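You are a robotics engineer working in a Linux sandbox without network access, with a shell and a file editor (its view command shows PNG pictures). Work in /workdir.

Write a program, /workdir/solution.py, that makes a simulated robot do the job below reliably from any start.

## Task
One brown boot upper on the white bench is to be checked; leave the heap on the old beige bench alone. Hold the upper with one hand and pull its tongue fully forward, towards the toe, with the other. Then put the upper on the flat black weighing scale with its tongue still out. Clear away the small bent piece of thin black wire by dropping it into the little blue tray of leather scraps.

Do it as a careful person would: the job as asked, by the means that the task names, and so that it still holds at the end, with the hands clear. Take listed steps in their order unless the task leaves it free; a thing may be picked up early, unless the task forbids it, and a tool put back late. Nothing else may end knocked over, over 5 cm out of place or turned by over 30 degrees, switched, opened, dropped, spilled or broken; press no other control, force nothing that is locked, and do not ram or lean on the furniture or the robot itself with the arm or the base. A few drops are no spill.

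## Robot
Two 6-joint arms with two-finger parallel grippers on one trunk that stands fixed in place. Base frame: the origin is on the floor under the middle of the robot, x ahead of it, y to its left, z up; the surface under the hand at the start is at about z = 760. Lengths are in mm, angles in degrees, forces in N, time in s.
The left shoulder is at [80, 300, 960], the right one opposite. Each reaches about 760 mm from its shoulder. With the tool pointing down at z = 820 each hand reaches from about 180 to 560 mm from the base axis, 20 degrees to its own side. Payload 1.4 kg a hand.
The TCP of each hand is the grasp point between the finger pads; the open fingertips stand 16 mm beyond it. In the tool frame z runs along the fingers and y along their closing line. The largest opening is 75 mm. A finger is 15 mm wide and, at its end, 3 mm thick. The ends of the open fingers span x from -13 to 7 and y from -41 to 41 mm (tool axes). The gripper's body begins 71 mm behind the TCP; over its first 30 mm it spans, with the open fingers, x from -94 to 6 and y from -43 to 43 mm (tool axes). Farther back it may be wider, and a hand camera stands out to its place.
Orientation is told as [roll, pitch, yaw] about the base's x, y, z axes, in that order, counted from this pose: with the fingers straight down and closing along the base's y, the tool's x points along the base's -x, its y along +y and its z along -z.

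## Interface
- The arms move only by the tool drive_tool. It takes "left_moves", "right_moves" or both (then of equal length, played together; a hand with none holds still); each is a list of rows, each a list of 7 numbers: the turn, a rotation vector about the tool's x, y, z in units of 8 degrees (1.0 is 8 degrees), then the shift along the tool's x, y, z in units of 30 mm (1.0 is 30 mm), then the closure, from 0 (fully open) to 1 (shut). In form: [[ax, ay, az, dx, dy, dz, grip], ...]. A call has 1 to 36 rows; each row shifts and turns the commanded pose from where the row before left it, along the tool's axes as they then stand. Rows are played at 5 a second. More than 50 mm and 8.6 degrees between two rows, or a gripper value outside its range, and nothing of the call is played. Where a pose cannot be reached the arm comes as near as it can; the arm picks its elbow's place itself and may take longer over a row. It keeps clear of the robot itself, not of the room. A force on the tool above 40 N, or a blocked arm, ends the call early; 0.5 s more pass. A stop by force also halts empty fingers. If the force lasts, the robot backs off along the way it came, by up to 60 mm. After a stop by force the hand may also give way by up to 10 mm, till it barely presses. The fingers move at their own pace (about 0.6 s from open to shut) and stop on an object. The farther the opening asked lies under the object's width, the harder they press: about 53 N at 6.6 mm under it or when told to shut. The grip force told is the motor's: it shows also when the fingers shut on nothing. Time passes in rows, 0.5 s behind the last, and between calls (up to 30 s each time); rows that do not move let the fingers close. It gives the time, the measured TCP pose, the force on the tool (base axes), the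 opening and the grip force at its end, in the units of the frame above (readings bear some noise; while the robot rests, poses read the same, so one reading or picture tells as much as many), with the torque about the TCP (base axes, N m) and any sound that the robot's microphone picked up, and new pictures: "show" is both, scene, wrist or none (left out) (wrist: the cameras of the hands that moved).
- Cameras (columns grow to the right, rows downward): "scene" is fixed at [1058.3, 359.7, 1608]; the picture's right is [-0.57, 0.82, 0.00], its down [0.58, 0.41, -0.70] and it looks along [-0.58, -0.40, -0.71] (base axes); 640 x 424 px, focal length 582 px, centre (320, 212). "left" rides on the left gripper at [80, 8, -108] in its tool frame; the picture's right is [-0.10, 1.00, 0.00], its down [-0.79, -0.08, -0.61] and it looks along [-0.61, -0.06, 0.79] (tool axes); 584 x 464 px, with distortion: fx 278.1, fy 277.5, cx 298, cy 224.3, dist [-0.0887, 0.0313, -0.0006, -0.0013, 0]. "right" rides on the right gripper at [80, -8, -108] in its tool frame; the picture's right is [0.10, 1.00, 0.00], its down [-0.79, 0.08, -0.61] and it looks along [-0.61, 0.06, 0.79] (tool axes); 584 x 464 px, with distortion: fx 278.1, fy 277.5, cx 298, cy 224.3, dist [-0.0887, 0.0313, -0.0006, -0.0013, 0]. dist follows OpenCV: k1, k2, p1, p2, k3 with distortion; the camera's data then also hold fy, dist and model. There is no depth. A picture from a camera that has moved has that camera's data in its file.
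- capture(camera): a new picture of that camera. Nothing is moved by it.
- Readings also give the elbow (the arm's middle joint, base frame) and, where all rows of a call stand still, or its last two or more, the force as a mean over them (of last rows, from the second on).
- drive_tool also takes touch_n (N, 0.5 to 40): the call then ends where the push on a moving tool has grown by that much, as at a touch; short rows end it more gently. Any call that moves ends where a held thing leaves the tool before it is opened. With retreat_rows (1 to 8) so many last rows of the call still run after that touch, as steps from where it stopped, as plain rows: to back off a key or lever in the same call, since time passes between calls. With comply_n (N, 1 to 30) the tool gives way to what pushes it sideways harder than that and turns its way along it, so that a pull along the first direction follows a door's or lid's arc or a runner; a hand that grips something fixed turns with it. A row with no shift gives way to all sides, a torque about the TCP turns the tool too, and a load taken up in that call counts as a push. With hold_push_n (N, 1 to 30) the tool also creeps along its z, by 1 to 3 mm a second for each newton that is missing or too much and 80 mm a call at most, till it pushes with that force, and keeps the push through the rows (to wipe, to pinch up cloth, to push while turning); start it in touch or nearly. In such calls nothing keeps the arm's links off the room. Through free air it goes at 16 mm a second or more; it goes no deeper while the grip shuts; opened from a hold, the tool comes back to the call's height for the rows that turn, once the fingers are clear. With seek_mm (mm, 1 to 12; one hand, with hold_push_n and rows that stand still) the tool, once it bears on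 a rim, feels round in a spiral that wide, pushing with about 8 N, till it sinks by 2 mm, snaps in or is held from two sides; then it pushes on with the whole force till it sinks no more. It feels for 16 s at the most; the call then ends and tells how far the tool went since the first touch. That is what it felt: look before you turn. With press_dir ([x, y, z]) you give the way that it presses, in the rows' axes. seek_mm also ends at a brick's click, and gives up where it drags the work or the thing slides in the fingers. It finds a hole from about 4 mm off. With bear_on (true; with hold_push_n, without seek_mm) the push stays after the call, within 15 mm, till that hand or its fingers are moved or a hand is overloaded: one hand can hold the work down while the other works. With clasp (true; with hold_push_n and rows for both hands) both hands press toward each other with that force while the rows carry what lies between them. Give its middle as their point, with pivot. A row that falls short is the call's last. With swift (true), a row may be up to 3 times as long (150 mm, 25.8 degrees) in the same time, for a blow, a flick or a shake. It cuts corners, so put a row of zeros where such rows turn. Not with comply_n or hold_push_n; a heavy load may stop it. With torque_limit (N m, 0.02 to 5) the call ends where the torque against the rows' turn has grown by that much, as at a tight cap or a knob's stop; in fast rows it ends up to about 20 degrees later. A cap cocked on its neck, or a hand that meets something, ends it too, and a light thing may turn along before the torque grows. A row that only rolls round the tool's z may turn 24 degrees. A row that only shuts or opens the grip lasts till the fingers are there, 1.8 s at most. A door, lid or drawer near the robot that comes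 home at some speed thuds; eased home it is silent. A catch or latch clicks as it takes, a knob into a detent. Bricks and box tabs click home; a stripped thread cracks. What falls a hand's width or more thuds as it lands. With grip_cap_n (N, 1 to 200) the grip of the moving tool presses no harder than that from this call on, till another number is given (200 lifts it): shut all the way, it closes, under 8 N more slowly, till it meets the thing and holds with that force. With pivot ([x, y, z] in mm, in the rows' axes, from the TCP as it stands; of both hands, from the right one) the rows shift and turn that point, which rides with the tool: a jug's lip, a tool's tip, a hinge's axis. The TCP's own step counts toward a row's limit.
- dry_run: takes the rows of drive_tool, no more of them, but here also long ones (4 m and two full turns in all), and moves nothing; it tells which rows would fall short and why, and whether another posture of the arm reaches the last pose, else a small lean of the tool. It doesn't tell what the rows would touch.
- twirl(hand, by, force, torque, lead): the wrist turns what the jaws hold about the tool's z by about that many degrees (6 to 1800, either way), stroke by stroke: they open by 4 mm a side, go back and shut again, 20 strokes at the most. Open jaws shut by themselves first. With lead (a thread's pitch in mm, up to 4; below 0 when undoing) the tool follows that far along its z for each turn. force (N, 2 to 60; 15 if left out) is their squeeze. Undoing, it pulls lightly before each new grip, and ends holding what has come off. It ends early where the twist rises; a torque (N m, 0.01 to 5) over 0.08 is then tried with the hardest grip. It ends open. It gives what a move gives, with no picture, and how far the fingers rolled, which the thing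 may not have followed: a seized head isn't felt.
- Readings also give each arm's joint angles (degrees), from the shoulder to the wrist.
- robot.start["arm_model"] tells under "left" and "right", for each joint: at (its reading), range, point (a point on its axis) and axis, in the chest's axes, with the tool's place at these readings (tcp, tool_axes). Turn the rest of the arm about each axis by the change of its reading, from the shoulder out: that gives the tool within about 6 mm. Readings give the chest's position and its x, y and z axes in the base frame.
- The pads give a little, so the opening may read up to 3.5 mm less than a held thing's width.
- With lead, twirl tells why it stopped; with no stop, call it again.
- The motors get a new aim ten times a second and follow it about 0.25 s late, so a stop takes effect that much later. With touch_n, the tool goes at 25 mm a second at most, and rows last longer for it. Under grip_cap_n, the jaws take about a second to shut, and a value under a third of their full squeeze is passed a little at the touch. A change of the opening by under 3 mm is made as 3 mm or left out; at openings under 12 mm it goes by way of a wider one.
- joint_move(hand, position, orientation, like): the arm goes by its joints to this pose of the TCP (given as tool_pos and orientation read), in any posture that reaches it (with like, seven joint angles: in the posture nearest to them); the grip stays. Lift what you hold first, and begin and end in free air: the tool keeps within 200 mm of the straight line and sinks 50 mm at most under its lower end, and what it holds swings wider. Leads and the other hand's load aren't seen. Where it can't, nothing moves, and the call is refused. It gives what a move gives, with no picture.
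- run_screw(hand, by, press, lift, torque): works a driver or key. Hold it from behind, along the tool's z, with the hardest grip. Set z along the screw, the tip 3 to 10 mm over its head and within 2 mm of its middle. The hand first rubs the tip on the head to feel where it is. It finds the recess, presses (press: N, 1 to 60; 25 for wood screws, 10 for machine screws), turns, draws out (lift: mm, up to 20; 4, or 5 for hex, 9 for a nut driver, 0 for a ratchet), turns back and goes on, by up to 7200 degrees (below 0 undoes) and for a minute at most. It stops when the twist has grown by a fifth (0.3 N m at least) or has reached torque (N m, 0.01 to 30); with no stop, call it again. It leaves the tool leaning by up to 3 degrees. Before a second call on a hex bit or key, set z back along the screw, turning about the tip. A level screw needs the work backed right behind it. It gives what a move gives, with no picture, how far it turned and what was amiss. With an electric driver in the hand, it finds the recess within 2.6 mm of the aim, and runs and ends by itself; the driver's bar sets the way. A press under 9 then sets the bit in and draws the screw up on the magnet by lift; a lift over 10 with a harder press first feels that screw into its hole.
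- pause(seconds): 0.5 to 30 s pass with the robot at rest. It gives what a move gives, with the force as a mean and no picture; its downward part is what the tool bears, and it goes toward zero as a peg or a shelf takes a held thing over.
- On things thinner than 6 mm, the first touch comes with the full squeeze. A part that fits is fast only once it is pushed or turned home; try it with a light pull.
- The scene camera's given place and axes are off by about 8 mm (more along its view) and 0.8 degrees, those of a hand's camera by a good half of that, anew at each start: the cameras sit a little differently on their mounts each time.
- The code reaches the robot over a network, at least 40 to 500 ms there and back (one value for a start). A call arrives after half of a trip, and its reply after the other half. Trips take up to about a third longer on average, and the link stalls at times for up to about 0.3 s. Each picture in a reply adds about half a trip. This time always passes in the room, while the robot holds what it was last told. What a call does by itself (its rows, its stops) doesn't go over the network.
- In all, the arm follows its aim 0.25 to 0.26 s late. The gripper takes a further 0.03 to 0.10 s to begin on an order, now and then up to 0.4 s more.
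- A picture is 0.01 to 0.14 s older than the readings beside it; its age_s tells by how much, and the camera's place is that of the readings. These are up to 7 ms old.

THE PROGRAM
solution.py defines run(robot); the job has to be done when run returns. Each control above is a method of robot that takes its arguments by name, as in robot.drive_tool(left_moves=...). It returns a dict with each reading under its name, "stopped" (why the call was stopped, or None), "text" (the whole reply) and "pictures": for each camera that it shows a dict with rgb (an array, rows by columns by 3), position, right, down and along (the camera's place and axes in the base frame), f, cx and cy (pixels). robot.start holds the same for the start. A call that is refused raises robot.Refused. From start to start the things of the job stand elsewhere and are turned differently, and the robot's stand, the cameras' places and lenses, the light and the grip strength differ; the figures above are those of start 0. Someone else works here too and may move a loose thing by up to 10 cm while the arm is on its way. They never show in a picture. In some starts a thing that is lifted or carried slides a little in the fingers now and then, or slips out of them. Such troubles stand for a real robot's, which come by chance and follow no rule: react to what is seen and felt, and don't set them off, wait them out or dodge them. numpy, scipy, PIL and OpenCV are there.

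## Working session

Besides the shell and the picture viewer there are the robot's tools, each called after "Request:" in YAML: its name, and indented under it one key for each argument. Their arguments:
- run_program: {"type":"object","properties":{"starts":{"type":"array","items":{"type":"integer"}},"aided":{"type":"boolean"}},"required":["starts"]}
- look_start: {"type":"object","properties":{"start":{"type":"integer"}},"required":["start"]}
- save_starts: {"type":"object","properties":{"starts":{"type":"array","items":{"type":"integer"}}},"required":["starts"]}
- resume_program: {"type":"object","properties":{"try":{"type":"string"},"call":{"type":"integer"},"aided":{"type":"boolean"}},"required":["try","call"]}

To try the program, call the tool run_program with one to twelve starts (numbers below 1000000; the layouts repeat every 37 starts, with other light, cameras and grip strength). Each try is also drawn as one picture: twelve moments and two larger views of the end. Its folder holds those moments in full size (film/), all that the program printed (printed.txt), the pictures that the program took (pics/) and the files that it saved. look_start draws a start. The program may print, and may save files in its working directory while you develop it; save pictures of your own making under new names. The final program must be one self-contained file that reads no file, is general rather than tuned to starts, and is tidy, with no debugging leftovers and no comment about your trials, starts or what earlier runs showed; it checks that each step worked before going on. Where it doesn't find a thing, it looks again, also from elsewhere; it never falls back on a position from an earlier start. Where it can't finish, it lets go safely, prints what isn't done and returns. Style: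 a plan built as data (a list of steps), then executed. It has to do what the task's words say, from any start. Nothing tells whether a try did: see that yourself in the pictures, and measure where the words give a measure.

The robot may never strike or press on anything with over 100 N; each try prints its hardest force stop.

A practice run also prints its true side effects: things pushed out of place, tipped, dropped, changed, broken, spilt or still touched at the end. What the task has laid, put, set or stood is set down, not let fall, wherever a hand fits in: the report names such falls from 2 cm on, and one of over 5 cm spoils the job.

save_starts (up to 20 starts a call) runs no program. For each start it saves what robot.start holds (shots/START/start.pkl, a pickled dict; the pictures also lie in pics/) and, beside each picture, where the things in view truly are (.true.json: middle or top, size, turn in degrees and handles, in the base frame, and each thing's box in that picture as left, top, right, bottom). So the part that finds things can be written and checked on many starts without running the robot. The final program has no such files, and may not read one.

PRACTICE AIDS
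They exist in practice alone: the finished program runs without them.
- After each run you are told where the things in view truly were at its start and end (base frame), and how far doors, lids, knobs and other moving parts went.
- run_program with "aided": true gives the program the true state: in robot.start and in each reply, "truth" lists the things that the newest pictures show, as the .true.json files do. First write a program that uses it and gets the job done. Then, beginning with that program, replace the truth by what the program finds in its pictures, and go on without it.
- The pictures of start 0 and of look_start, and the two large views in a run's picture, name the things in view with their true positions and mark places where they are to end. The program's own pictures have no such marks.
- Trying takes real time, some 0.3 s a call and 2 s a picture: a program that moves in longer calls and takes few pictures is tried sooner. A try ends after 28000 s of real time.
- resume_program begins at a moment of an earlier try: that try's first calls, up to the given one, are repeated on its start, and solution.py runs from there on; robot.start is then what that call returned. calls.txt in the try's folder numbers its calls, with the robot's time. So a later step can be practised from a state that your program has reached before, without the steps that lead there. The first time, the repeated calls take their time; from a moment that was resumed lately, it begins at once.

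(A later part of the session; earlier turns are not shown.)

View /workdir/viz/a.png

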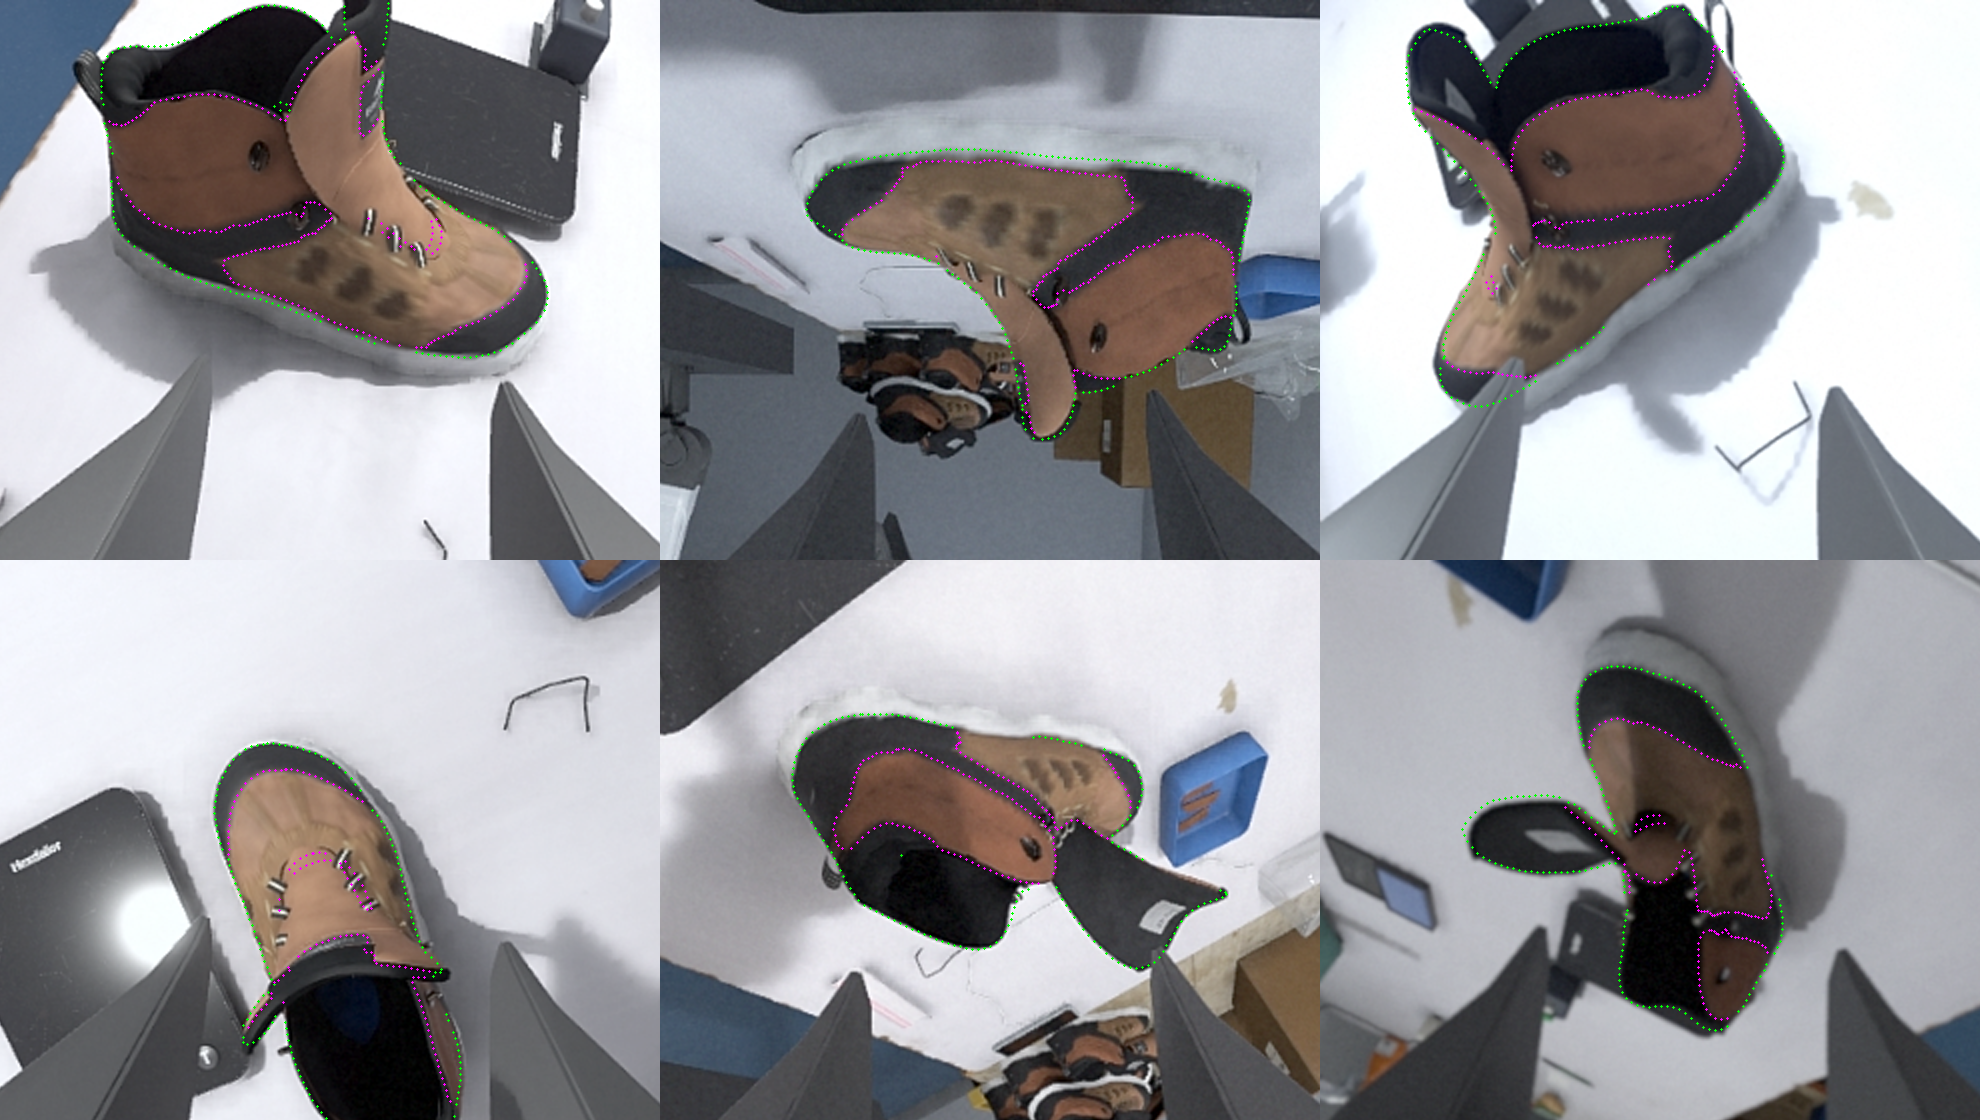

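```bash
cd /workdir; ls; ls dev runs; cat dev/base.py
```

```text
dev
pics
runs
shots
solution.py
start0
viz
dev:
all_views.pkl
base.py
bootm.py
carve.py
e1.py
e2.py
e3.py
e4.py
e5.py
hand_views.pkl
hull0.npy
hull1.npy
kin0.py
model.pkl
montage.py
r1.py
r2.py
r3.py
rig.py
scene_views.pkl
show.py
t1.py
views.py
vis.py

runs:
003_start9
004_start32
004_start36
004_start6
005_start19
006_start26
007_start26
008_start26
009_start26
import numpy as np, cv2, pickle, time
from scipy.spatial.transform import Rotation as Rot
R0=np.diag([-1.,1.,-1.])
SIDE={'left':1,'right':-1}
def rot(axis,deg):
    a=np.array({'x':(1,0,0),'y':(0,1,0),'z':(0,0,1)}[axis] if isinstance(axis,str) else axis,float)
    return Rot.from_rotvec(a/np.linalg.norm(a)*np.radians(deg)).as_matrix()
def pose(R,p):
    T=np.eye(4); T[:3,:3]=R; T[:3,3]=p; return T
def rpy2R(o): return Rot.from_euler('xyz',o,degrees=True).as_matrix()@R0
def R2rpy(R): return Rot.from_matrix(R@R0).as_euler('xyz',degrees=True)
def inv(T): return np.linalg.inv(T)
LO=np.array([-148,-88,14,-88,2,-118.]); HI=np.array([173,118,175,88,178,118.])
def ik(hand,T):
    """T (...,4,4) -> q (...,6), margin"""
    s=SIDE[hand]; R=T[...,:3,:3]; W=T[...,:3,3]-166.3*R[...,2]-44*R[...,0]
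    dx=W[...,0]-60; dy=W[...,1]-300*s
    psi=np.arctan2(dy,dx); c,n=np.cos(psi),np.sin(psi)
    M=R@R0
    m0=c[...,None]*M[...,0,:]+n[...,None]*M[...,1,:]; m1=-n[...,None]*M[...,0,:]+c[...,None]*M[...,1,:]; m2=M[...,2,:]
    a5=-np.arcsin(np.clip(m1[...,2],-1,1)); phi=np.arctan2(m0[...,2],m2[...,2]); a6=np.arctan2(m1[...,0],m1[...,1])
    r=np.hypot(dx,dy)-20+74*np.sin(phi); z=W[...,2]-960+74*np.cos(phi)
    d=np.hypot(r,z); L1,L2=264,252.24
    bend=np.arccos(np.clip((d*d-L1*L1-L2*L2)/(2*L1*L2),-1,1))
    q2=np.arctan2(r,z)-np.arctan2(L2*np.sin(bend),L1+L2*np.cos(bend))
    q3=np.degrees(bend)+13.76; q2=np.degrees(q2)
    q4=np.degrees(phi)-q2-(q3-90)+90
    q=np.stack([-s*np.degrees(psi),q2,q3,q4,90+s*np.degrees(a5),s*np.degrees(a6)],-1)
    m=np.minimum(q-LO,HI-q).min(-1)
    m=np.where(d>L1+L2,np.minimum(m,L1+L2-d),m)
    return q,m
def tool(r,h): return pose(rpy2R(r[h+'_orientation']),r[h+'_tool_pos'])
def cam_mount(h):
    s=SIDE[h]
    al=np.array([-0.6097,-0.0606*s,0.7903]); ri=np.array([-0.0989*s,0.9951,0]); dn=np.cross(al,ri)
    return pose(np.c_[ri,dn,al],[80,8*s,-108])
def cam_pose(p): return pose(np.c_[p['right'],p['down'],p['along']],p['position'])
def KD(p):
    return np.array([[p['f'],0,p['cx']],[0,p.get('fy',p['f']),p['cy']],[0,0,1.]]),np.array(p.get('dist',np.zeros(5)),float)
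def project(p,X,C=None):
    C=cam_pose(p) if C is None else C
    Y=(np.asarray(X,float)-C[:3,3])@C[:3,:3]
    x=Y[...,0]/Y[...,2]; y=Y[...,1]/Y[...,2]
    k1,k2,p1,p2,k3=p.get('dist',np.zeros(5)); r2=x*x+y*y; g=1+r2*(k1+r2*(k2+r2*k3))
    xd=x*g+2*p1*x*y+p2*(r2+2*x*x); yd=y*g+p1*(r2+2*y*y)+2*p2*x*y
    return np.stack([p['f']*xd+p['cx'],p.get('fy',p['f'])*yd+p['cy']],-1)
def rays(p,uv,C=None):
    C=cam_pose(p) if C is None else C
    K,D=KD(p); n=cv2.undistortPoints(np.asarray(uv,float).reshape(-1,1,2),K,D).reshape(-1,2)
    return np.c_[n,np.ones(len(n))]@C[:3,:3].T
def on_plane(p,uv,z,C=None):
    C=cam_pose(p) if C is None else C
    d=rays(p,uv,C); return C[:3,3]+d*((z-C[2,3])/d[:,2])[:,None]
def rows_between(A,B,g,step=30,turn=6,n=None):
    d=inv(A)@B; rv=Rot.from_matrix(d[:3,:3]).as_rotvec()
    n=n or int(max(1,np.ceil(np.linalg.norm(d[:3,3])/step),np.ceil(np.degrees(np.linalg.norm(rv))/turn)))
    P=[A@pose(Rot.from_rotvec(rv*k/n).as_matrix(),d[:3,3]*k/n) for k in range(n+1)]
    return rows_of(P,g)
def rows_of(P,g):
    out=[]
    for a,b in zip(P[:-1],P[1:]):
        d=inv(a)@b
        out.append([*(np.degrees(Rot.from_matrix(d[:3,:3]).as_rotvec())/8).tolist(),*(d[:3,3]/30).tolist(),float(g)])
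    return out
def aim(az,tilt,roll=0):
    "fingers tilted by tilt from straight down towards azimuth az"
    return rot('z',az)@rot('y',-tilt)@rot('z',roll)@R0
def brief(r,h):
    return f"t={r['time']:.1f} {h[0]} p={r[h+'_tool_pos']} o={r[h+'_orientation']} F={r[h+'_wrist_force']} M={r[h+'_ft_torque']} w={r[h+'_width']} g={r[h+'_grip_force']} stop={r['stopped']}"
def truth(r,name):
    t=r.get('truth')
    if isinstance(t,dict): t=t.get('things',t)
    c=[x for x in t if x['name']==name and (name!='boot upper' or x['centre'][1]>-500)]
    return c[0] if c else None
```

```bash
cd /workdir; cat dev/rig.py; cat dev/vis.py
```

```text
class Rig:
    def __init__(s,robot):
        s.robot=robot; s.r=robot.start; s.grip={h:1-s.r[h+'_width']/75 if s.r[h+'_grip_force']<5 else 1. for h in SIDE}; s.log=[]; s.tr={}; s.note(s.r)
    def note(s,r):
        for n in ('boot upper','boot tongue','bent wire tie','scrap tray','kitchen scale pan'):
            c=[x for x in r.get('truth') or [] if x['name']==n and x.get('centre',[0,0])[1]>-480]
            if c: s.tr[n]=c[0]
    def T(s,h): return tool(s.r,h)
    def jm(s,h,T):
        q,m=ik(h,T); q=q.tolist(); q.insert(2,0.)
        s.r=s.robot.joint_move(hand=h,position=T[:3,3].tolist(),orientation=R2rpy(T[:3,:3]).tolist(),like=q); return s.r
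    def path(s,h,P,tag='',step=25,turn=5,**kw):
        rows=[]; A=s.T(h)
        for B in P: rows+=rows_between(A,B,s.grip[h],step,turn); A=B
        for i in range(0,len(rows),36):
            s.r=s.robot.drive_tool(**{h+'_moves':rows[i:i+36]},**kw)
            if s.r['stopped']: break
        print(tag,'m=%.0f'%min(ik(h,B)[1] for B in P),brief(s.r,h))
    def shut(s,h,width,**kw):
        s.grip[h]=float(np.clip(1-width/75,0,1)); s.r=s.robot.drive_tool(**{h+'_moves':[[0]*6+[s.grip[h]]]*2},**kw); print('grip',brief(s.r,h))
    def snap(s,tag,*cams):
        for c in cams:
            r=s.robot.capture(camera=c); s.note(r)
            s.log.append(dict(tag=tag,h=c,pic=r['pictures'][c],truth=list(s.tr.values()),r={k:v for k,v in s.r.items() if k!='pictures'},az=0,el=0))
        b=s.tr['boot upper']; print('  ##',tag,b['centre'],b['yaw'],'tilt',b['tilt'],b['foot_top_z'],'tongue',s.tr['boot tongue']['now'])
        pickle.dump(s.log,open('log.pkl','wb'))
    def boot(s):
        b=s.tr['boot upper']; return pose(rot('z',b['yaw']),[*b['centre'][:2],760])
def shift(T,v): T=T.copy(); T[:3,3]+=v; return T
def back(T,d): return shift(T,-d*T[:3,2])
def hinge(a):
    p=np.array([40.6,0,62]); R=rot('y',a); return pose(R,p-R@p)
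def best_pull(h,B,tilts=(-60,-45,-30,-15,0,15,30,45,60),z=152):
    out=[]
    for t in tilts:
        for r in (0,180):
            c=pose(aim(90,t,r),[-8,-10*np.sin(np.radians(t)),z])
            out.append((min([float(ik(h,B@hinge(a)@c)[1]) for a in (0,25,50,80)]+[float(ik(h,back(B@c,80))[1])]),t,r,c))
    out.sort(key=lambda o:-o[0]); return out
def take(g,h,local,width=50,pre=120):
    for k in range(3):
        B=g.boot(); G=B@local
        if ik(h,G)[1]<2: print('unreachable',ik(h,G)); return False
        if k==0: g.jm(h,back(G,pre)); g.shut(h,width)
        else: g.path(h,[back(g.T(h),50),back(G,pre)])
        g.snap('pre',h,'scene'); g.path(h,[back(G,45)]); g.snap('near',h,'scene')
        if np.abs(g.boot()-B).max()<3: break
    g.path(h,[G],'down',touch_n=10); g.snap('at',h,'scene')
    g.shut(h,0); g.snap('held',h,'scene'); return True
from base import *
from scipy import ndimage as ndi
BENCH=760.
LIGHT,DARK,BROWN,BLUE,OPEN=0,1,2,3,4
def ramp(x,a,b): return np.clip((x-a)/(b-a),0,1)
def grip_mask(pic,width=75.):
    m=np.zeros(pic['rgb'].shape[:2],np.uint8)
    if 'dist' not in pic: return m>0
    for P in ([(232,170),(205,180),(135,255),(70,335),(70,464),(240,464),(240,330)],[(362,170),(388,180),(460,255),(525,335),(525,464),(356,464),(356,330)],[(100,325),(500,325),(500,464),(100,464)]):
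        cv2.fillPoly(m,[np.array(P,np.int32)],1)
    return m>0
def classes(pic):
    rgb=cv2.GaussianBlur(pic['rgb'].astype(np.float32),(0,0),0.6); H,W=rgb.shape[:2]
    uv=np.mgrid[0:W:6,0:H:6].reshape(2,-1).T
    d=rays(pic,uv); X=on_plane(pic,uv,BENCH); hid=grip_mask(pic)
    ok=(d[:,2]<0)&(X[:,0]>280)&(X[:,0]<950)&(np.abs(X[:,1])<480)&~hid[uv[:,1],uv[:,0]]
    c=rgb[uv[ok,1],uv[ok,0]] if ok.sum()>50 else rgb[uv[:,1],uv[:,0]]
    l=c.sum(1); lo,hi=np.percentile(l,[70,95]); white=np.median(c[(l>=lo)&(l<=hi)],0)
    n=rgb/white; lum=n.mean(2)
    warm=(n[...,0]-n[...,2])/(n[...,0]+n[...,2]+0.06)
    brown=ramp(warm,0.07,0.2); blue=ramp(-warm,0.2,0.35)
    dark=(1-brown-blue)*ramp(lum,0.46,0.30)
    P=np.dstack([1-brown-blue-dark,dark,brown,blue]).astype(np.float32)
    return P,hid,n
def grid_faces(G,labels,wrap=True):
    "G (rows, cols, 3) -> quads, labels"
    if wrap: G=np.concatenate([G,G[:,:1]],1)
    Q=np.stack([G[:-1,:-1],G[:-1,1:],G[1:,1:],G[1:,:-1]],2)
    return Q.reshape(-1,4,3),np.broadcast_to(labels,Q.shape[:2]).ravel()
def join(*ms): return np.concatenate([m[0] for m in ms]),np.concatenate([m[1] for m in ms])
def ring(lx,ly,r,z,x0=0):
    P=[]
    for k,(sx,sy) in enumerate([(1,1),(-1,1),(-1,-1),(1,-1)]):
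        a=np.radians(90*k+np.linspace(0,90,4)); P.append(np.c_[sx*(lx/2-r)+r*np.cos(a),sy*(ly/2-r)+r*np.sin(a)])
    P=np.concatenate(P); N=np.roll(P,-1,0)
    P=np.concatenate([[p] if i%4<3 else p+np.outer(np.arange(5)/5,q-p) for i,(p,q) in enumerate(zip(P,N))])
    return np.c_[P[:,0]+x0,P[:,1],np.full(len(P),float(z))]
def scale_mesh():
    top=[ring(220*k,170*k,16*k,18) for k in (1,.8,.6,.4,.2,0)]
    return grid_faces(np.array([ring(190,145,14,1),ring(190,145,14,12),ring(220,170,16,13)]+top),DARK)
def tray_mesh():
    R=[ring(88,118,10,0),ring(90,120,11,35),ring(85,115,9,35),ring(84,114,8,3),ring(70,104,6,3),ring(35,52,3,3),ring(0,0,0,3)]
    return grid_faces(np.array(R),np.array([BLUE]*4+[OPEN]*2)[:,None])
def planar(x,y,yaw,z=BENCH): return pose(rot('z',yaw),[x,y,z])
def move(T,X): return X@T[:3,:3].T+T[:3,3]
def render(pic,C,meshes,poses,ss=2):
    "label, depth, owner, face images at ss times the size"
    H,W=pic['rgb'].shape[:2]
    Q=np.concatenate([move(T,m[0]) for m,T in zip(meshes,poses)]); lab=np.concatenate([m[1] for m in meshes])
    own=np.concatenate([np.full(len(m[1]),i) for i,m in enumerate(meshes)])
    Y=(Q-C[:3,3])@C[:3,:3]; depth=Y[...,2].mean(1)
    front=(np.cross(Y[:,2]-Y[:,0],Y[:,3]-Y[:,1])*Y.mean(1)).sum(1)<0
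    ok=np.flatnonzero(front&(Y[...,2].min(1)>15)&((np.hypot(Y[...,0],Y[...,1])<2.2*Y[...,2]).all(1)))
    ok=ok[np.argsort(-np.linalg.norm(Y[ok].mean(1),axis=1))]
    uv=np.round(((project(pic,Q[ok],C)+.5)*ss-.5)*16).astype(np.int32)
    ids=np.full((H*ss,W*ss),-1,np.int32)
    for i,p in zip(ok.tolist(),uv): cv2.fillConvexPoly(ids,p,i,8,4)
    return ids,np.append(lab,-1),np.append(depth,1e6),np.append(own,-1)
def model_edges(pic,C,meshes,poses,ss=2,most=700):
    ids,lab,depth,own=render(pic,C,meshes,poses,ss)
    L=lab.astype(np.int8)[ids]; out=[]
    for a in (DARK,BROWN,BLUE):
        m=(L==a).astype(np.uint8)
        if not m.any(): continue
        cs=[c[:,0] for c in cv2.findContours(m,cv2.RETR_LIST,cv2.CHAIN_APPROX_NONE)[0] if len(c)>20]
        for c in cs:
            s=ndi.gaussian_filter1d(c.astype(float),2*ss,axis=0,mode='wrap')
            t=np.roll(s,-2*ss,0)-np.roll(s,2*ss,0); n=np.c_[-t[:,1],t[:,0]]/(np.linalg.norm(t,axis=1,keepdims=True)+1e-9)
            s,n=s[::3*ss],n[::3*ss]
            def at(k):
                p=np.round(s+k*ss*n).astype(int); ins=(p>=0).all(1)&(p[:,0]<L.shape[1])&(p[:,1]<L.shape[0])
                p=np.clip(p,0,[L.shape[1]-1,L.shape[0]-1]); return ids[p[:,1],p[:,0]],ins
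            (fi,oi),(fo,oo)=at(-1.5),at(1.5)
            b=lab[fo]; ok=oi&oo&(lab[fi]==a)&(b!=a)&(b!=OPEN)&(b<a)&(lab[at(-2.5)[0]]==a)&(lab[at(2.5)[0]]==b)
            f=np.where(depth[fi]<=depth[fo],fi,fo)
            out.append(np.c_[(s+.5)/ss-.5,n,np.full(len(s),a),b,depth[f],own[f],f][ok])
    if not out: return np.zeros((0,9))
    E=np.concatenate(out)
    return E[np.linspace(0,len(E)-1,min(most,len(E))).astype(int)]
def find_edges(P,hid,E,reach):
    t=np.arange(-reach-3,reach+4); xy=(E[:,None,:2]+t[None,:,None]*E[:,None,2:4]).astype(np.float32)
    S=cv2.remap(P,xy[...,0],xy[...,1],cv2.INTER_LINEAR,borderValue=0)
    seen=cv2.remap((~hid).astype(np.float32),xy[...,0],xy[...,1],cv2.INTER_LINEAR,borderValue=0)>.99
    i=np.arange(len(E)); A=S[i,:,E[:,4].astype(int)]; b=E[:,5].astype(int)
    B=np.where(b[:,None]<0,1-A,S[i,:,np.maximum(b,0)]); A=A*seen; B=B*seen
    n=2*reach+1
    sc=sum(w*A[:,3-k:3-k+n] for k,w in zip((1,2,3),(.4,.35,.25)))*sum(w*B[:,3+k:3+k+n] for k,w in zip((1,2,3),(.4,.35,.25)))
    k=np.argmax(sc*(1-.35*np.abs(t[3:-3])/reach),1); q=sc[i,k]
    j=k[:,None]+np.arange(1,6); a=A[i[:,None],j]; bb=B[i[:,None],j]
    off=np.clip((a/(a+bb+1e-3)).sum(1)-2.5,-1.5,1.5)
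    return t[3:-3][k]+off,q,seen[:,reach:reach+7].all(1)
def nudge(C,v,centre):
    R=Rot.from_rotvec(np.radians(v[3:6])).as_matrix()
    return pose(R,centre-R@centre+v[:3])@C
def align(pic,P,hid,meshes,model,x0,prior,sigma,reaches=(16,8,4,3),ss=2):
    "model(x) -> camera pose, mesh poses"
    x=np.array(x0,float); prior=np.array(prior,float); sigma=np.array(sigma,float)
    for reach in reaches:
        C,Ts=model(x); E=model_edges(pic,C,meshes,Ts,ss)
        if len(E)<10: return x,dict(fit=0,n=0)
        X=C[:3,3]+rays(pic,E[:,:2],C)*E[:,6:7]; own=E[:,7].astype(int)
        Ti=np.array([inv(T) for T in Ts])[own]; Xl=np.einsum('nij,nj->ni',Ti[:,:3,:3],X)+Ti[:,:3,3]
        off,q,seen=find_edges(P,hid,E,reach); w0=np.where(q>.25,q,0)*seen
        def res(x):
            C,Ts=model(x); T=np.array(Ts)[own]
            uv=project(pic,np.einsum('nij,nj->ni',T[:,:3,:3],Xl)+T[:,:3,3],C)
            return ((uv-E[:,:2])*E[:,2:4]).sum(1)-off
        r=res(x); J=np.stack([(res(x+.05*e)-r)/.05 for e in np.eye(len(x))],1); dx=np.zeros(len(x))
        for c in np.geomspace(reach*.7,max(1.,reach/5),6):
            e=r+J@dx; w=w0/(1+(e/c)**2)**2/max(2.,c)**2/2
            Hs=J.T@(J*w[:,None])+np.diag(sigma**-2.)
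            dx=dx-np.linalg.solve(Hs,J.T@(w*e)+(x+dx-prior)/sigma**2)
        x=x+dx
    e=r+J@dx; good=(np.abs(e)<2)&(w0>0)
    return x,dict(fit=good.sum()/max(1,seen.sum()),n=int(good.sum()),E=E,off=off,w=w0,e=e,Xl=Xl,good=good,seen=seen,cov=np.linalg.inv(Hs))
def overlay(pic,C,meshes,poses,k=1):
    im=cv2.resize((255*(pic['rgb']/255.)**.75).astype(np.uint8),None,fx=k,fy=k,interpolation=cv2.INTER_CUBIC)
    for e in model_edges(pic,C,meshes,poses,most=3000):
        cv2.circle(im,(int((e[0]+.5)*k),int((e[1]+.5)*k)),0 if k<2 else 1,(0,255,0) if e[5]<0 else (255,0,255),-1)
    return im
def sheet(ims,cols,path='/workdir/viz/a.png'):
    h=max(i.shape[0] for i in ims); w=max(i.shape[1] for i in ims); rows=-(-len(ims)//cols)
    S=np.zeros((h*rows,w*cols,3),np.uint8)
    for k,i in enumerate(ims): S[h*(k//cols):h*(k//cols)+i.shape[0],w*(k%cols):w*(k%cols)+i.shape[1]]=i
    cv2.imwrite(path,S[...,::-1])
```

```bash
cd /workdir; cat dev/bootm.py; cat dev/e5.py; cat dev/r1.py; cat dev/r2.py; cat dev/show.py; cat dev/views.py
```

```text
from vis import *
from scipy.interpolate import CubicSpline
PIVOT=np.array([40.6,0,62.])
def hinge(a):
    R=rot('y',a); return pose(R,PIVOT-R@PIVOT)
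def spline(n,m,closed=False):
    "weights (m+1, n)"
    I=np.eye(n)
    if closed: return CubicSpline(np.arange(n+1),np.r_[I,I[:1]],bc_type='periodic')(np.linspace(0,n,m+1))
    return CubicSpline(np.arange(n),I,bc_type='natural')(np.linspace(0,n-1,m+1))
NB=(28,144); NT=(24,18)
def body_grid(C):
    G=np.einsum('ai,bj,ijk->abk',spline(C.shape[0],NB[0]),spline(C.shape[1],NB[1],True),C)
    rim=G[-1]; pit=[rim*[1,k,1]+[0,0,-d] for k,d in ((.85,0),(.7,12),(0,25))]
    return np.concatenate([G,pit])
def tongue_grids(C):
    G=np.einsum('ai,bj,ijk->abk',spline(C.shape[0],NT[0]),spline(C.shape[1],NT[1]),C)
    N=np.cross(np.gradient(G,axis=1),np.gradient(G,axis=0)); N/=np.linalg.norm(N,axis=2,keepdims=True)
    pad=np.zeros(G.shape[:2]+(1,)); pad[1:-1,1:-1]=3.5
    return G+pad*N,(G-pad*N)[:,::-1]
def meshes(Cb,Ct,Lb,Lt):
    body=grid_faces(body_grid(Cb),np.r_[Lb,np.full((3,NB[1]),DARK)],False)
    f,b=tongue_grids(Ct)
    return body,join(grid_faces(f,Lt,False),grid_faces(b,DARK,False))
def face_weights(Cb,Ct):
    def fw(A,B):
        A=(A[1:]+A[:-1])/2;B=(B[1:]+B[:-1])/2; return np.einsum('ai,bj->abij',A,B).reshape(len(A),len(B),-1)
    A=spline(Cb.shape[0],NB[0]); A=np.r_[A,A[-1:],A[-1:],A[-1:]]
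    Wb=fw(A,spline(Cb.shape[1],NB[1],True)); Wt=fw(spline(Ct.shape[0],NT[0]),spline(Ct.shape[1],NT[1]))
    Wb=Wb.reshape(-1,Wb.shape[2]); Wt=np.r_[Wt.reshape(-1,Wt.shape[2]),Wt[:,::-1].reshape(-1,Wt.shape[2])]
    from scipy.linalg import block_diag
    return block_diag(Wb,Wt)
def run(robot):
    g=Rig(robot); g.path('right',[shift(g.T('right'),[-40,0,100])]); g.shut('left',60); g.path('left',[back(g.T('left'),110)]); g.shut('left',75); g.shut('right',75); g.snap('free','scene')
    r=robot.capture(camera='scene'); log=[]
    b=truth(r,'boot upper'); th=r['truth']
    for h in ('right','left'):
        s=SIDE[h]; o='left' if h=='right' else 'right'
        r=jm(robot,o,pose(aim(0,20),[300,-380*s,1050]))
        r=jm(robot,h,pose(aim(0,20),[300,200*s,1050]))
        V=[(180,85,400),(180,60,400),(180,40,380),(180,22,350),(155,25,360),(150,45,400),(150,68,380),(120,68,380),(120,45,400),(125,25,360),(110,12,360),(90,15,360),(75,14,360),(70,32,360),(90,35,400),(90,55,400),(60,55,380),(90,75,330),(90,88,420)]
        for az,el,dist in V:
            c=np.array(b['centre'])+[0,0,10]
            v=view_pose(h,c,az*s,el,dist,b['yaw'])
            if v is None: continue
            try:
                T=tool(r,h)
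                if min(T[2,3],v[1][2,3])<990 and np.linalg.norm(T[:3,3]-v[1][:3,3])>100:
                    U=T.copy(); U[2,3]+=60
                    if ik(h,U)[1]>2: r=jm(robot,h,U)
                r=jm(robot,h,v[1])
            except robot.Refused as e:
                print('refused',e); continue
            r1=robot.capture(camera=h)
            b=truth(r1,'boot upper') or b
            log.append(dict(h=h,az=az,el=el,pic=r1['pictures'][h],truth=r1['truth'],r={k:v for k,v in r.items() if k!='pictures'}))
    print(len(log))
    pickle.dump(log,open('log.pkl','wb'))
import sys,json; sys.path.insert(0,'/workdir/dev')
from vis import *
from kin0 import load
from scipy.optimize import least_squares
np.set_printoptions(precision=1,suppress=True,linewidth=150)
SM,TM=scale_mesh(),tray_mesh()
def things(lst):
    T={}
    for t in lst:
        if t['name']=='boot upper' and t['centre'][1]<-450: continue
        if t['name']=='boot tongue' and t['shut_open'][0]!=0: continue
        if t['name']=='boot tongue' and t['centre'][1]<-450: continue
        T[t['name']]=t
    return T
def poses_of(T):
    o={}
    if 'boot upper' in T: b=T['boot upper']; o['boot']=planar(*b['centre'][:2],b['yaw'])
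    if 'kitchen scale pan' in T: b=T['kitchen scale pan']; o['scale']=planar(b['top'][0]-18,b['top'][1],0)
    if 'scrap tray' in T: b=T['scrap tray']; o['tray']=planar(*b['centre'][:2],b['yaw'])
    return o
if __name__=='__main__':
  V=[];ims=[]
  for s in range(37):
    d=load(s); pic=d['pictures']['scene']; T=things(json.load(open(f'shots/{s}/pics/000_scene.true.json'))['things'])
    O=poses_of(T); C0=cam_pose(pic)
    pts=[(t['centre'],(np.array(t['box'][:2])+t['box'][2:])/2) for n,t in T.items() if 'box' in t and n in('kitchen scale tare button','zero key','count key','scrap tray','leather offcut')]
    sg=np.array([8,8,8,.6,.6,.6])
    f=lambda x: np.r_[(project(pic,[p[0] for p in pts],nudge(C0,x,C0[:3,3]))-[p[1] for p in pts]).ravel()/2,x/sg]
    x=least_squares(f,np.zeros(6),loss='soft_l1').x
    P,hid,_=classes(pic)
    x,info=align(pic,P,hid,[SM,TM],lambda x:(nudge(C0,x,C0[:3,3]),[O['scale'],O['tray']]),x,np.zeros(6),sg,(8,4,3))
    C=nudge(C0,x,C0[:3,3]); print(s,x,round(info['fit'],2),info['n'],end=' | ')
    V.append(dict(pic=pic,C=C,C0=C0,O=O,kind='scene',s=s,T=T))
    if s in(0,3,9,20):
        ims.append(overlay(pic,C,[SM,TM],[O['scale'],O['tray']])); ims.append((255*(P[...,:1]*[1,1,1]+P[...,2:3]*[.8,.4,0]+P[...,3:]*[0,0,1])).astype(np.uint8))
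  sheet(ims[:6:2]+ims[1:6:2],3)
  pickle.dump(V,open('dev/scene_views.pkl','wb'))
import sys,json; sys.path.insert(0,'/workdir/dev')
from carve import *
from r1 import things,poses_of,SM,TM
from scipy.optimize import minimize
np.set_printoptions(precision=1,suppress=True,linewidth=150)
def vox_mesh(F):
    S=np.pad(F[::2,::2,::2]<1,1); o=np.array([GX[0],GY[0],GZ[0]])-4; Q=[]
    for ax in range(3):
        for sg in (1,-1):
            I=np.argwhere(S&~np.roll(S,-sg,ax)).astype(float); e=np.eye(3); a,b=e[(ax+1)%3],e[(ax+2)%3]*sg
            Q.append((I+e[ax]*sg*.5)[:,None]+.5*np.array([-a-b,a-b,a+b,-a+b]))
    Q=np.concatenate(Q); U,iv=np.unique(np.round(Q.reshape(-1,3)*2).astype(int),axis=0,return_inverse=True)
    X=U/2*4+o; g=np.gradient(ndi.gaussian_filter(F,1.)); Fs=ndi.gaussian_filter(F,.8)
    for _ in range(3):
        c=((X-(o+4))/2).T; f=ndi.map_coordinates(Fs,c,order=1,mode='nearest')-1; G=np.stack([ndi.map_coordinates(a,c,order=1,mode='nearest') for a in g],1)
        X-=np.clip(2*f[:,None]*G/((G*G).sum(1,keepdims=True)+.02),-1,1)
    return X[iv.ravel()].reshape(-1,4,3)
def vote(Q,V):
    acc=np.zeros((len(Q),4)); m=(Q,np.zeros(len(Q),int)); N=np.cross(Q[:,2]-Q[:,0],Q[:,3]-Q[:,1]); N/=np.linalg.norm(N,axis=1,keepdims=True)+1e-9
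    for v in V:
        P,hid,_=classes(v['pic']); ids=render(v['pic'],v['C'],[m],[v['O']['boot']],1)[0]; ok=(ids>=0)&~hid
        d=move(inv(v['O']['boot']),v['C'][:3,3])-Q.mean(1); w=np.clip((N*d).sum(1)/np.linalg.norm(d,axis=1),0,1)**2
        for c in range(4): acc[:,c]+=np.bincount(ids[ok],P[...,c][ok],len(Q))*w
    return acc
def hand_views(paths):
    V=[]
    for p in paths:
        T={}
        for l in pickle.load(open(p,'rb')):
            pic=l['pic'] if 'pic' in l else l['r']['pictures'][l['h']]
            T.update(things(l['truth'] if 'truth' in l else l['r']['truth']))
            V.append(dict(pic=pic,C0=cam_pose(pic),O=poses_of(T),kind=l['h'],s=p,el=l['el'],az=l['az'],r=l['r'],T=dict(T)))
    return V
def coarse(v,P,hid,M,Ts):
    pic=v['pic'];C0=v['C0']; ids,lab,depth,own=render(pic,C0,M,Ts,1)
    L=lab[ids]; p=np.argwhere((L>0)&(L<4))[:,::-1]; p=p[np.random.default_rng(0).choice(len(p),1500)]
    X=C0[:3,3]+rays(pic,p,C0)*depth[ids[p[:,1],p[:,0]]][:,None]; l=L[p[:,1],p[:,0]]
    x=np.zeros(3); tcp=C0[:3,3]+C0[:3,2]*60
    for sg in (12,6,3):
        B=cv2.GaussianBlur(np.where(hid[...,None],.4,P).astype(np.float32),(0,0),sg)
        def f(x):
            uv=project(pic,X,nudge(C0,np.r_[0,0,0,x],tcp)).astype(np.float32)
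            return -cv2.remap(B,uv[:,:1].copy(),uv[:,1:].copy(),cv2.INTER_LINEAR,borderValue=(.4,.4,.4,.4))[np.arange(len(l)),0,l].mean()+2e-4*(x@x)
        x=minimize(f,x,method='Nelder-Mead',options=dict(initial_simplex=x+np.r_[np.zeros((1,3)),np.eye(3)*sg/4],xatol=.05,fatol=1e-4)).x
    return np.r_[0,0,0,x],tcp
def refit(v,BM,first=False):
    P,hid,_=classes(v['pic']); O=v['O']; names=[n for n in ('boot','scale','tray') if n in O]
    M=[dict(boot=BM,scale=SM,tray=TM)[n] for n in names]; Ts=[O[n] for n in names]
    if v['kind']=='scene': v.setdefault('x',np.zeros(6)); v['c']=v['C'][:3,3]; C0=v.setdefault('C1',v['C']); sg=[5,5,5,.4,.4,.4]
    else:
        C0=v['C0']; sg=[12,12,12,4,4,4]
        if first or 'x' not in v: v['x'],v['c']=coarse(v,P,hid,M,Ts); first=True
    v['x'],info=align(v['pic'],P,hid,M,lambda x:(nudge(C0,x,v['c']),Ts),v['x'],np.zeros(6),sg,(16,10,6,4,3) if first else (6,3))
    v['C']=nudge(C0,v['x'],v['c']); v['fit']=info['fit']; v['n']=info['n']; return info
if __name__=='__main__':
    S=pickle.load(open('dev/scene_views.pkl','rb'))
    H=hand_views(['runs/003_start9/log.pkl']+[f'runs/004_start{s}/log.pkl' for s in (32,6,36)])
    F=np.load('dev/hull0.npy'); good=[]
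    X,Y,Z=np.meshgrid(GX,GY,GZ,indexing='ij')
    for it,elmin in enumerate((45,30,20,0,0)):
        F=np.maximum(F,1+(16-Z)/4); F=np.maximum(F,np.where(X<-30,1+(Z-138)/4,0))
        Q=vox_mesh(F); a=vote(Q,S+good); BM=(Q,np.where(a[:,BROWN]>a[:,DARK],BROWN,DARK))
        use=[v for v in H if v['el']>=elmin]
        for v in use: refit(v,BM,first=v.get('fit',0)<.4)
        f=np.array([v['fit'] for v in use]); good=[v for v in use if v['fit']>np.percentile(f,20)]
        print(it,len(Q),len(use),np.percentile(f,[10,50,90])*100,flush=True)
        F=carve(S+good,3.5)
    np.save('dev/hull1.npy',F); pickle.dump(H,open('dev/hand_views.pkl','wb')); sheet(show(F),3)
    S=F<1; print([ (g[np.flatnonzero(S.any(tuple(a for a in range(3) if a!=i)))[[0,-1]]]) for i,g in enumerate((GX,GY,GZ))])
    x=np.array([v['x'] for v in good]); print(x.mean(0),x.std(0))
import sys; sys.path.insert(0,'/workdir/dev')
from vis import *
L=pickle.load(open(sys.argv[1]+'/log.pkl','rb')); ims=[]
want=sys.argv[2].split(',') if len(sys.argv)>2 and sys.argv[2]!='all' else None
for i,l in enumerate(L):
    if want and not any(w==str(i) or w==f"{l['tag']}:{l['h'][0]}" or w==l['tag'] or w==':'+l['h'][0] for w in want): continue
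    im=l['pic']['rgb']
    if l['h']=='scene':
        b=[t for t in l['truth'] if t['name']=='boot upper'][0]; u,v=project(l['pic'],np.array(b['centre'])+[0,0,50]).astype(int)
        u=np.clip(u,130,510); v=np.clip(v,90,334); im=im[v-90:v+90,u-130:u+130]
    else: im=im[:380]
    im=cv2.resize((255*(im/255.)**.7).astype(np.uint8),(440,300),interpolation=cv2.INTER_CUBIC)
    cv2.putText(im,f"{i} {l['tag']} {l['h']}",(4,14),0,.5,(255,0,0),1); ims.append(im)
sheet(ims,4)
def view_pose(h,target,az,el,dist,yaw=0,pix_list=((0,-0.33),(0,-0.2),(0.25,-0.4),(-0.25,-0.4),(0,-0.1))):
    "camera at azimuth az / elevation el as seen from the target"
    u=np.array([np.cos(np.radians(el))*np.cos(np.radians(az)),np.cos(np.radians(el))*np.sin(np.radians(az)),np.sin(np.radians(el))])
    c=np.array(target)+dist*u; best=None; M=cam_mount(h)
    for k,px in enumerate(pix_list):
        d=np.array([*px,1.]); d/=np.linalg.norm(d)
        Ra=Rot.align_vectors([-u],[d])[0].as_matrix()
        for roll in range(0,360,10):
            T=pose(rot(-u,roll)@Ra,c)@inv(M)
            q,m=ik(h,T)
            pts=np.array([[0,40,16],[0,-40,16],[-94,45,-71],[-94,-45,-71],[100,0,-108],[-44,0,-166]])@T[:3,:3].T+T[:3,3]
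            if pts[:,2].min()<850: continue
            rel=(pts-np.array(target))@rot('z',yaw)
            if ((np.abs(rel[:,0])<190)&(np.abs(rel[:,1])<110)&(pts[:,2]<975)).any(): continue
            if pts[:,0].min()<160: continue
            sc=min(m,15)-2*k-abs(q[5])*.02
            if m>3 and (best is None or sc>best[0]): best=(sc,T,q)
    return best
def jm(robot,h,T):
    q=ik(h,T)[0].tolist(); q.insert(2,0.)
    return robot.joint_move(hand=h,position=T[:3,3].tolist(),orientation=R2rpy(T[:3,:3]).tolist(),like=q)
```

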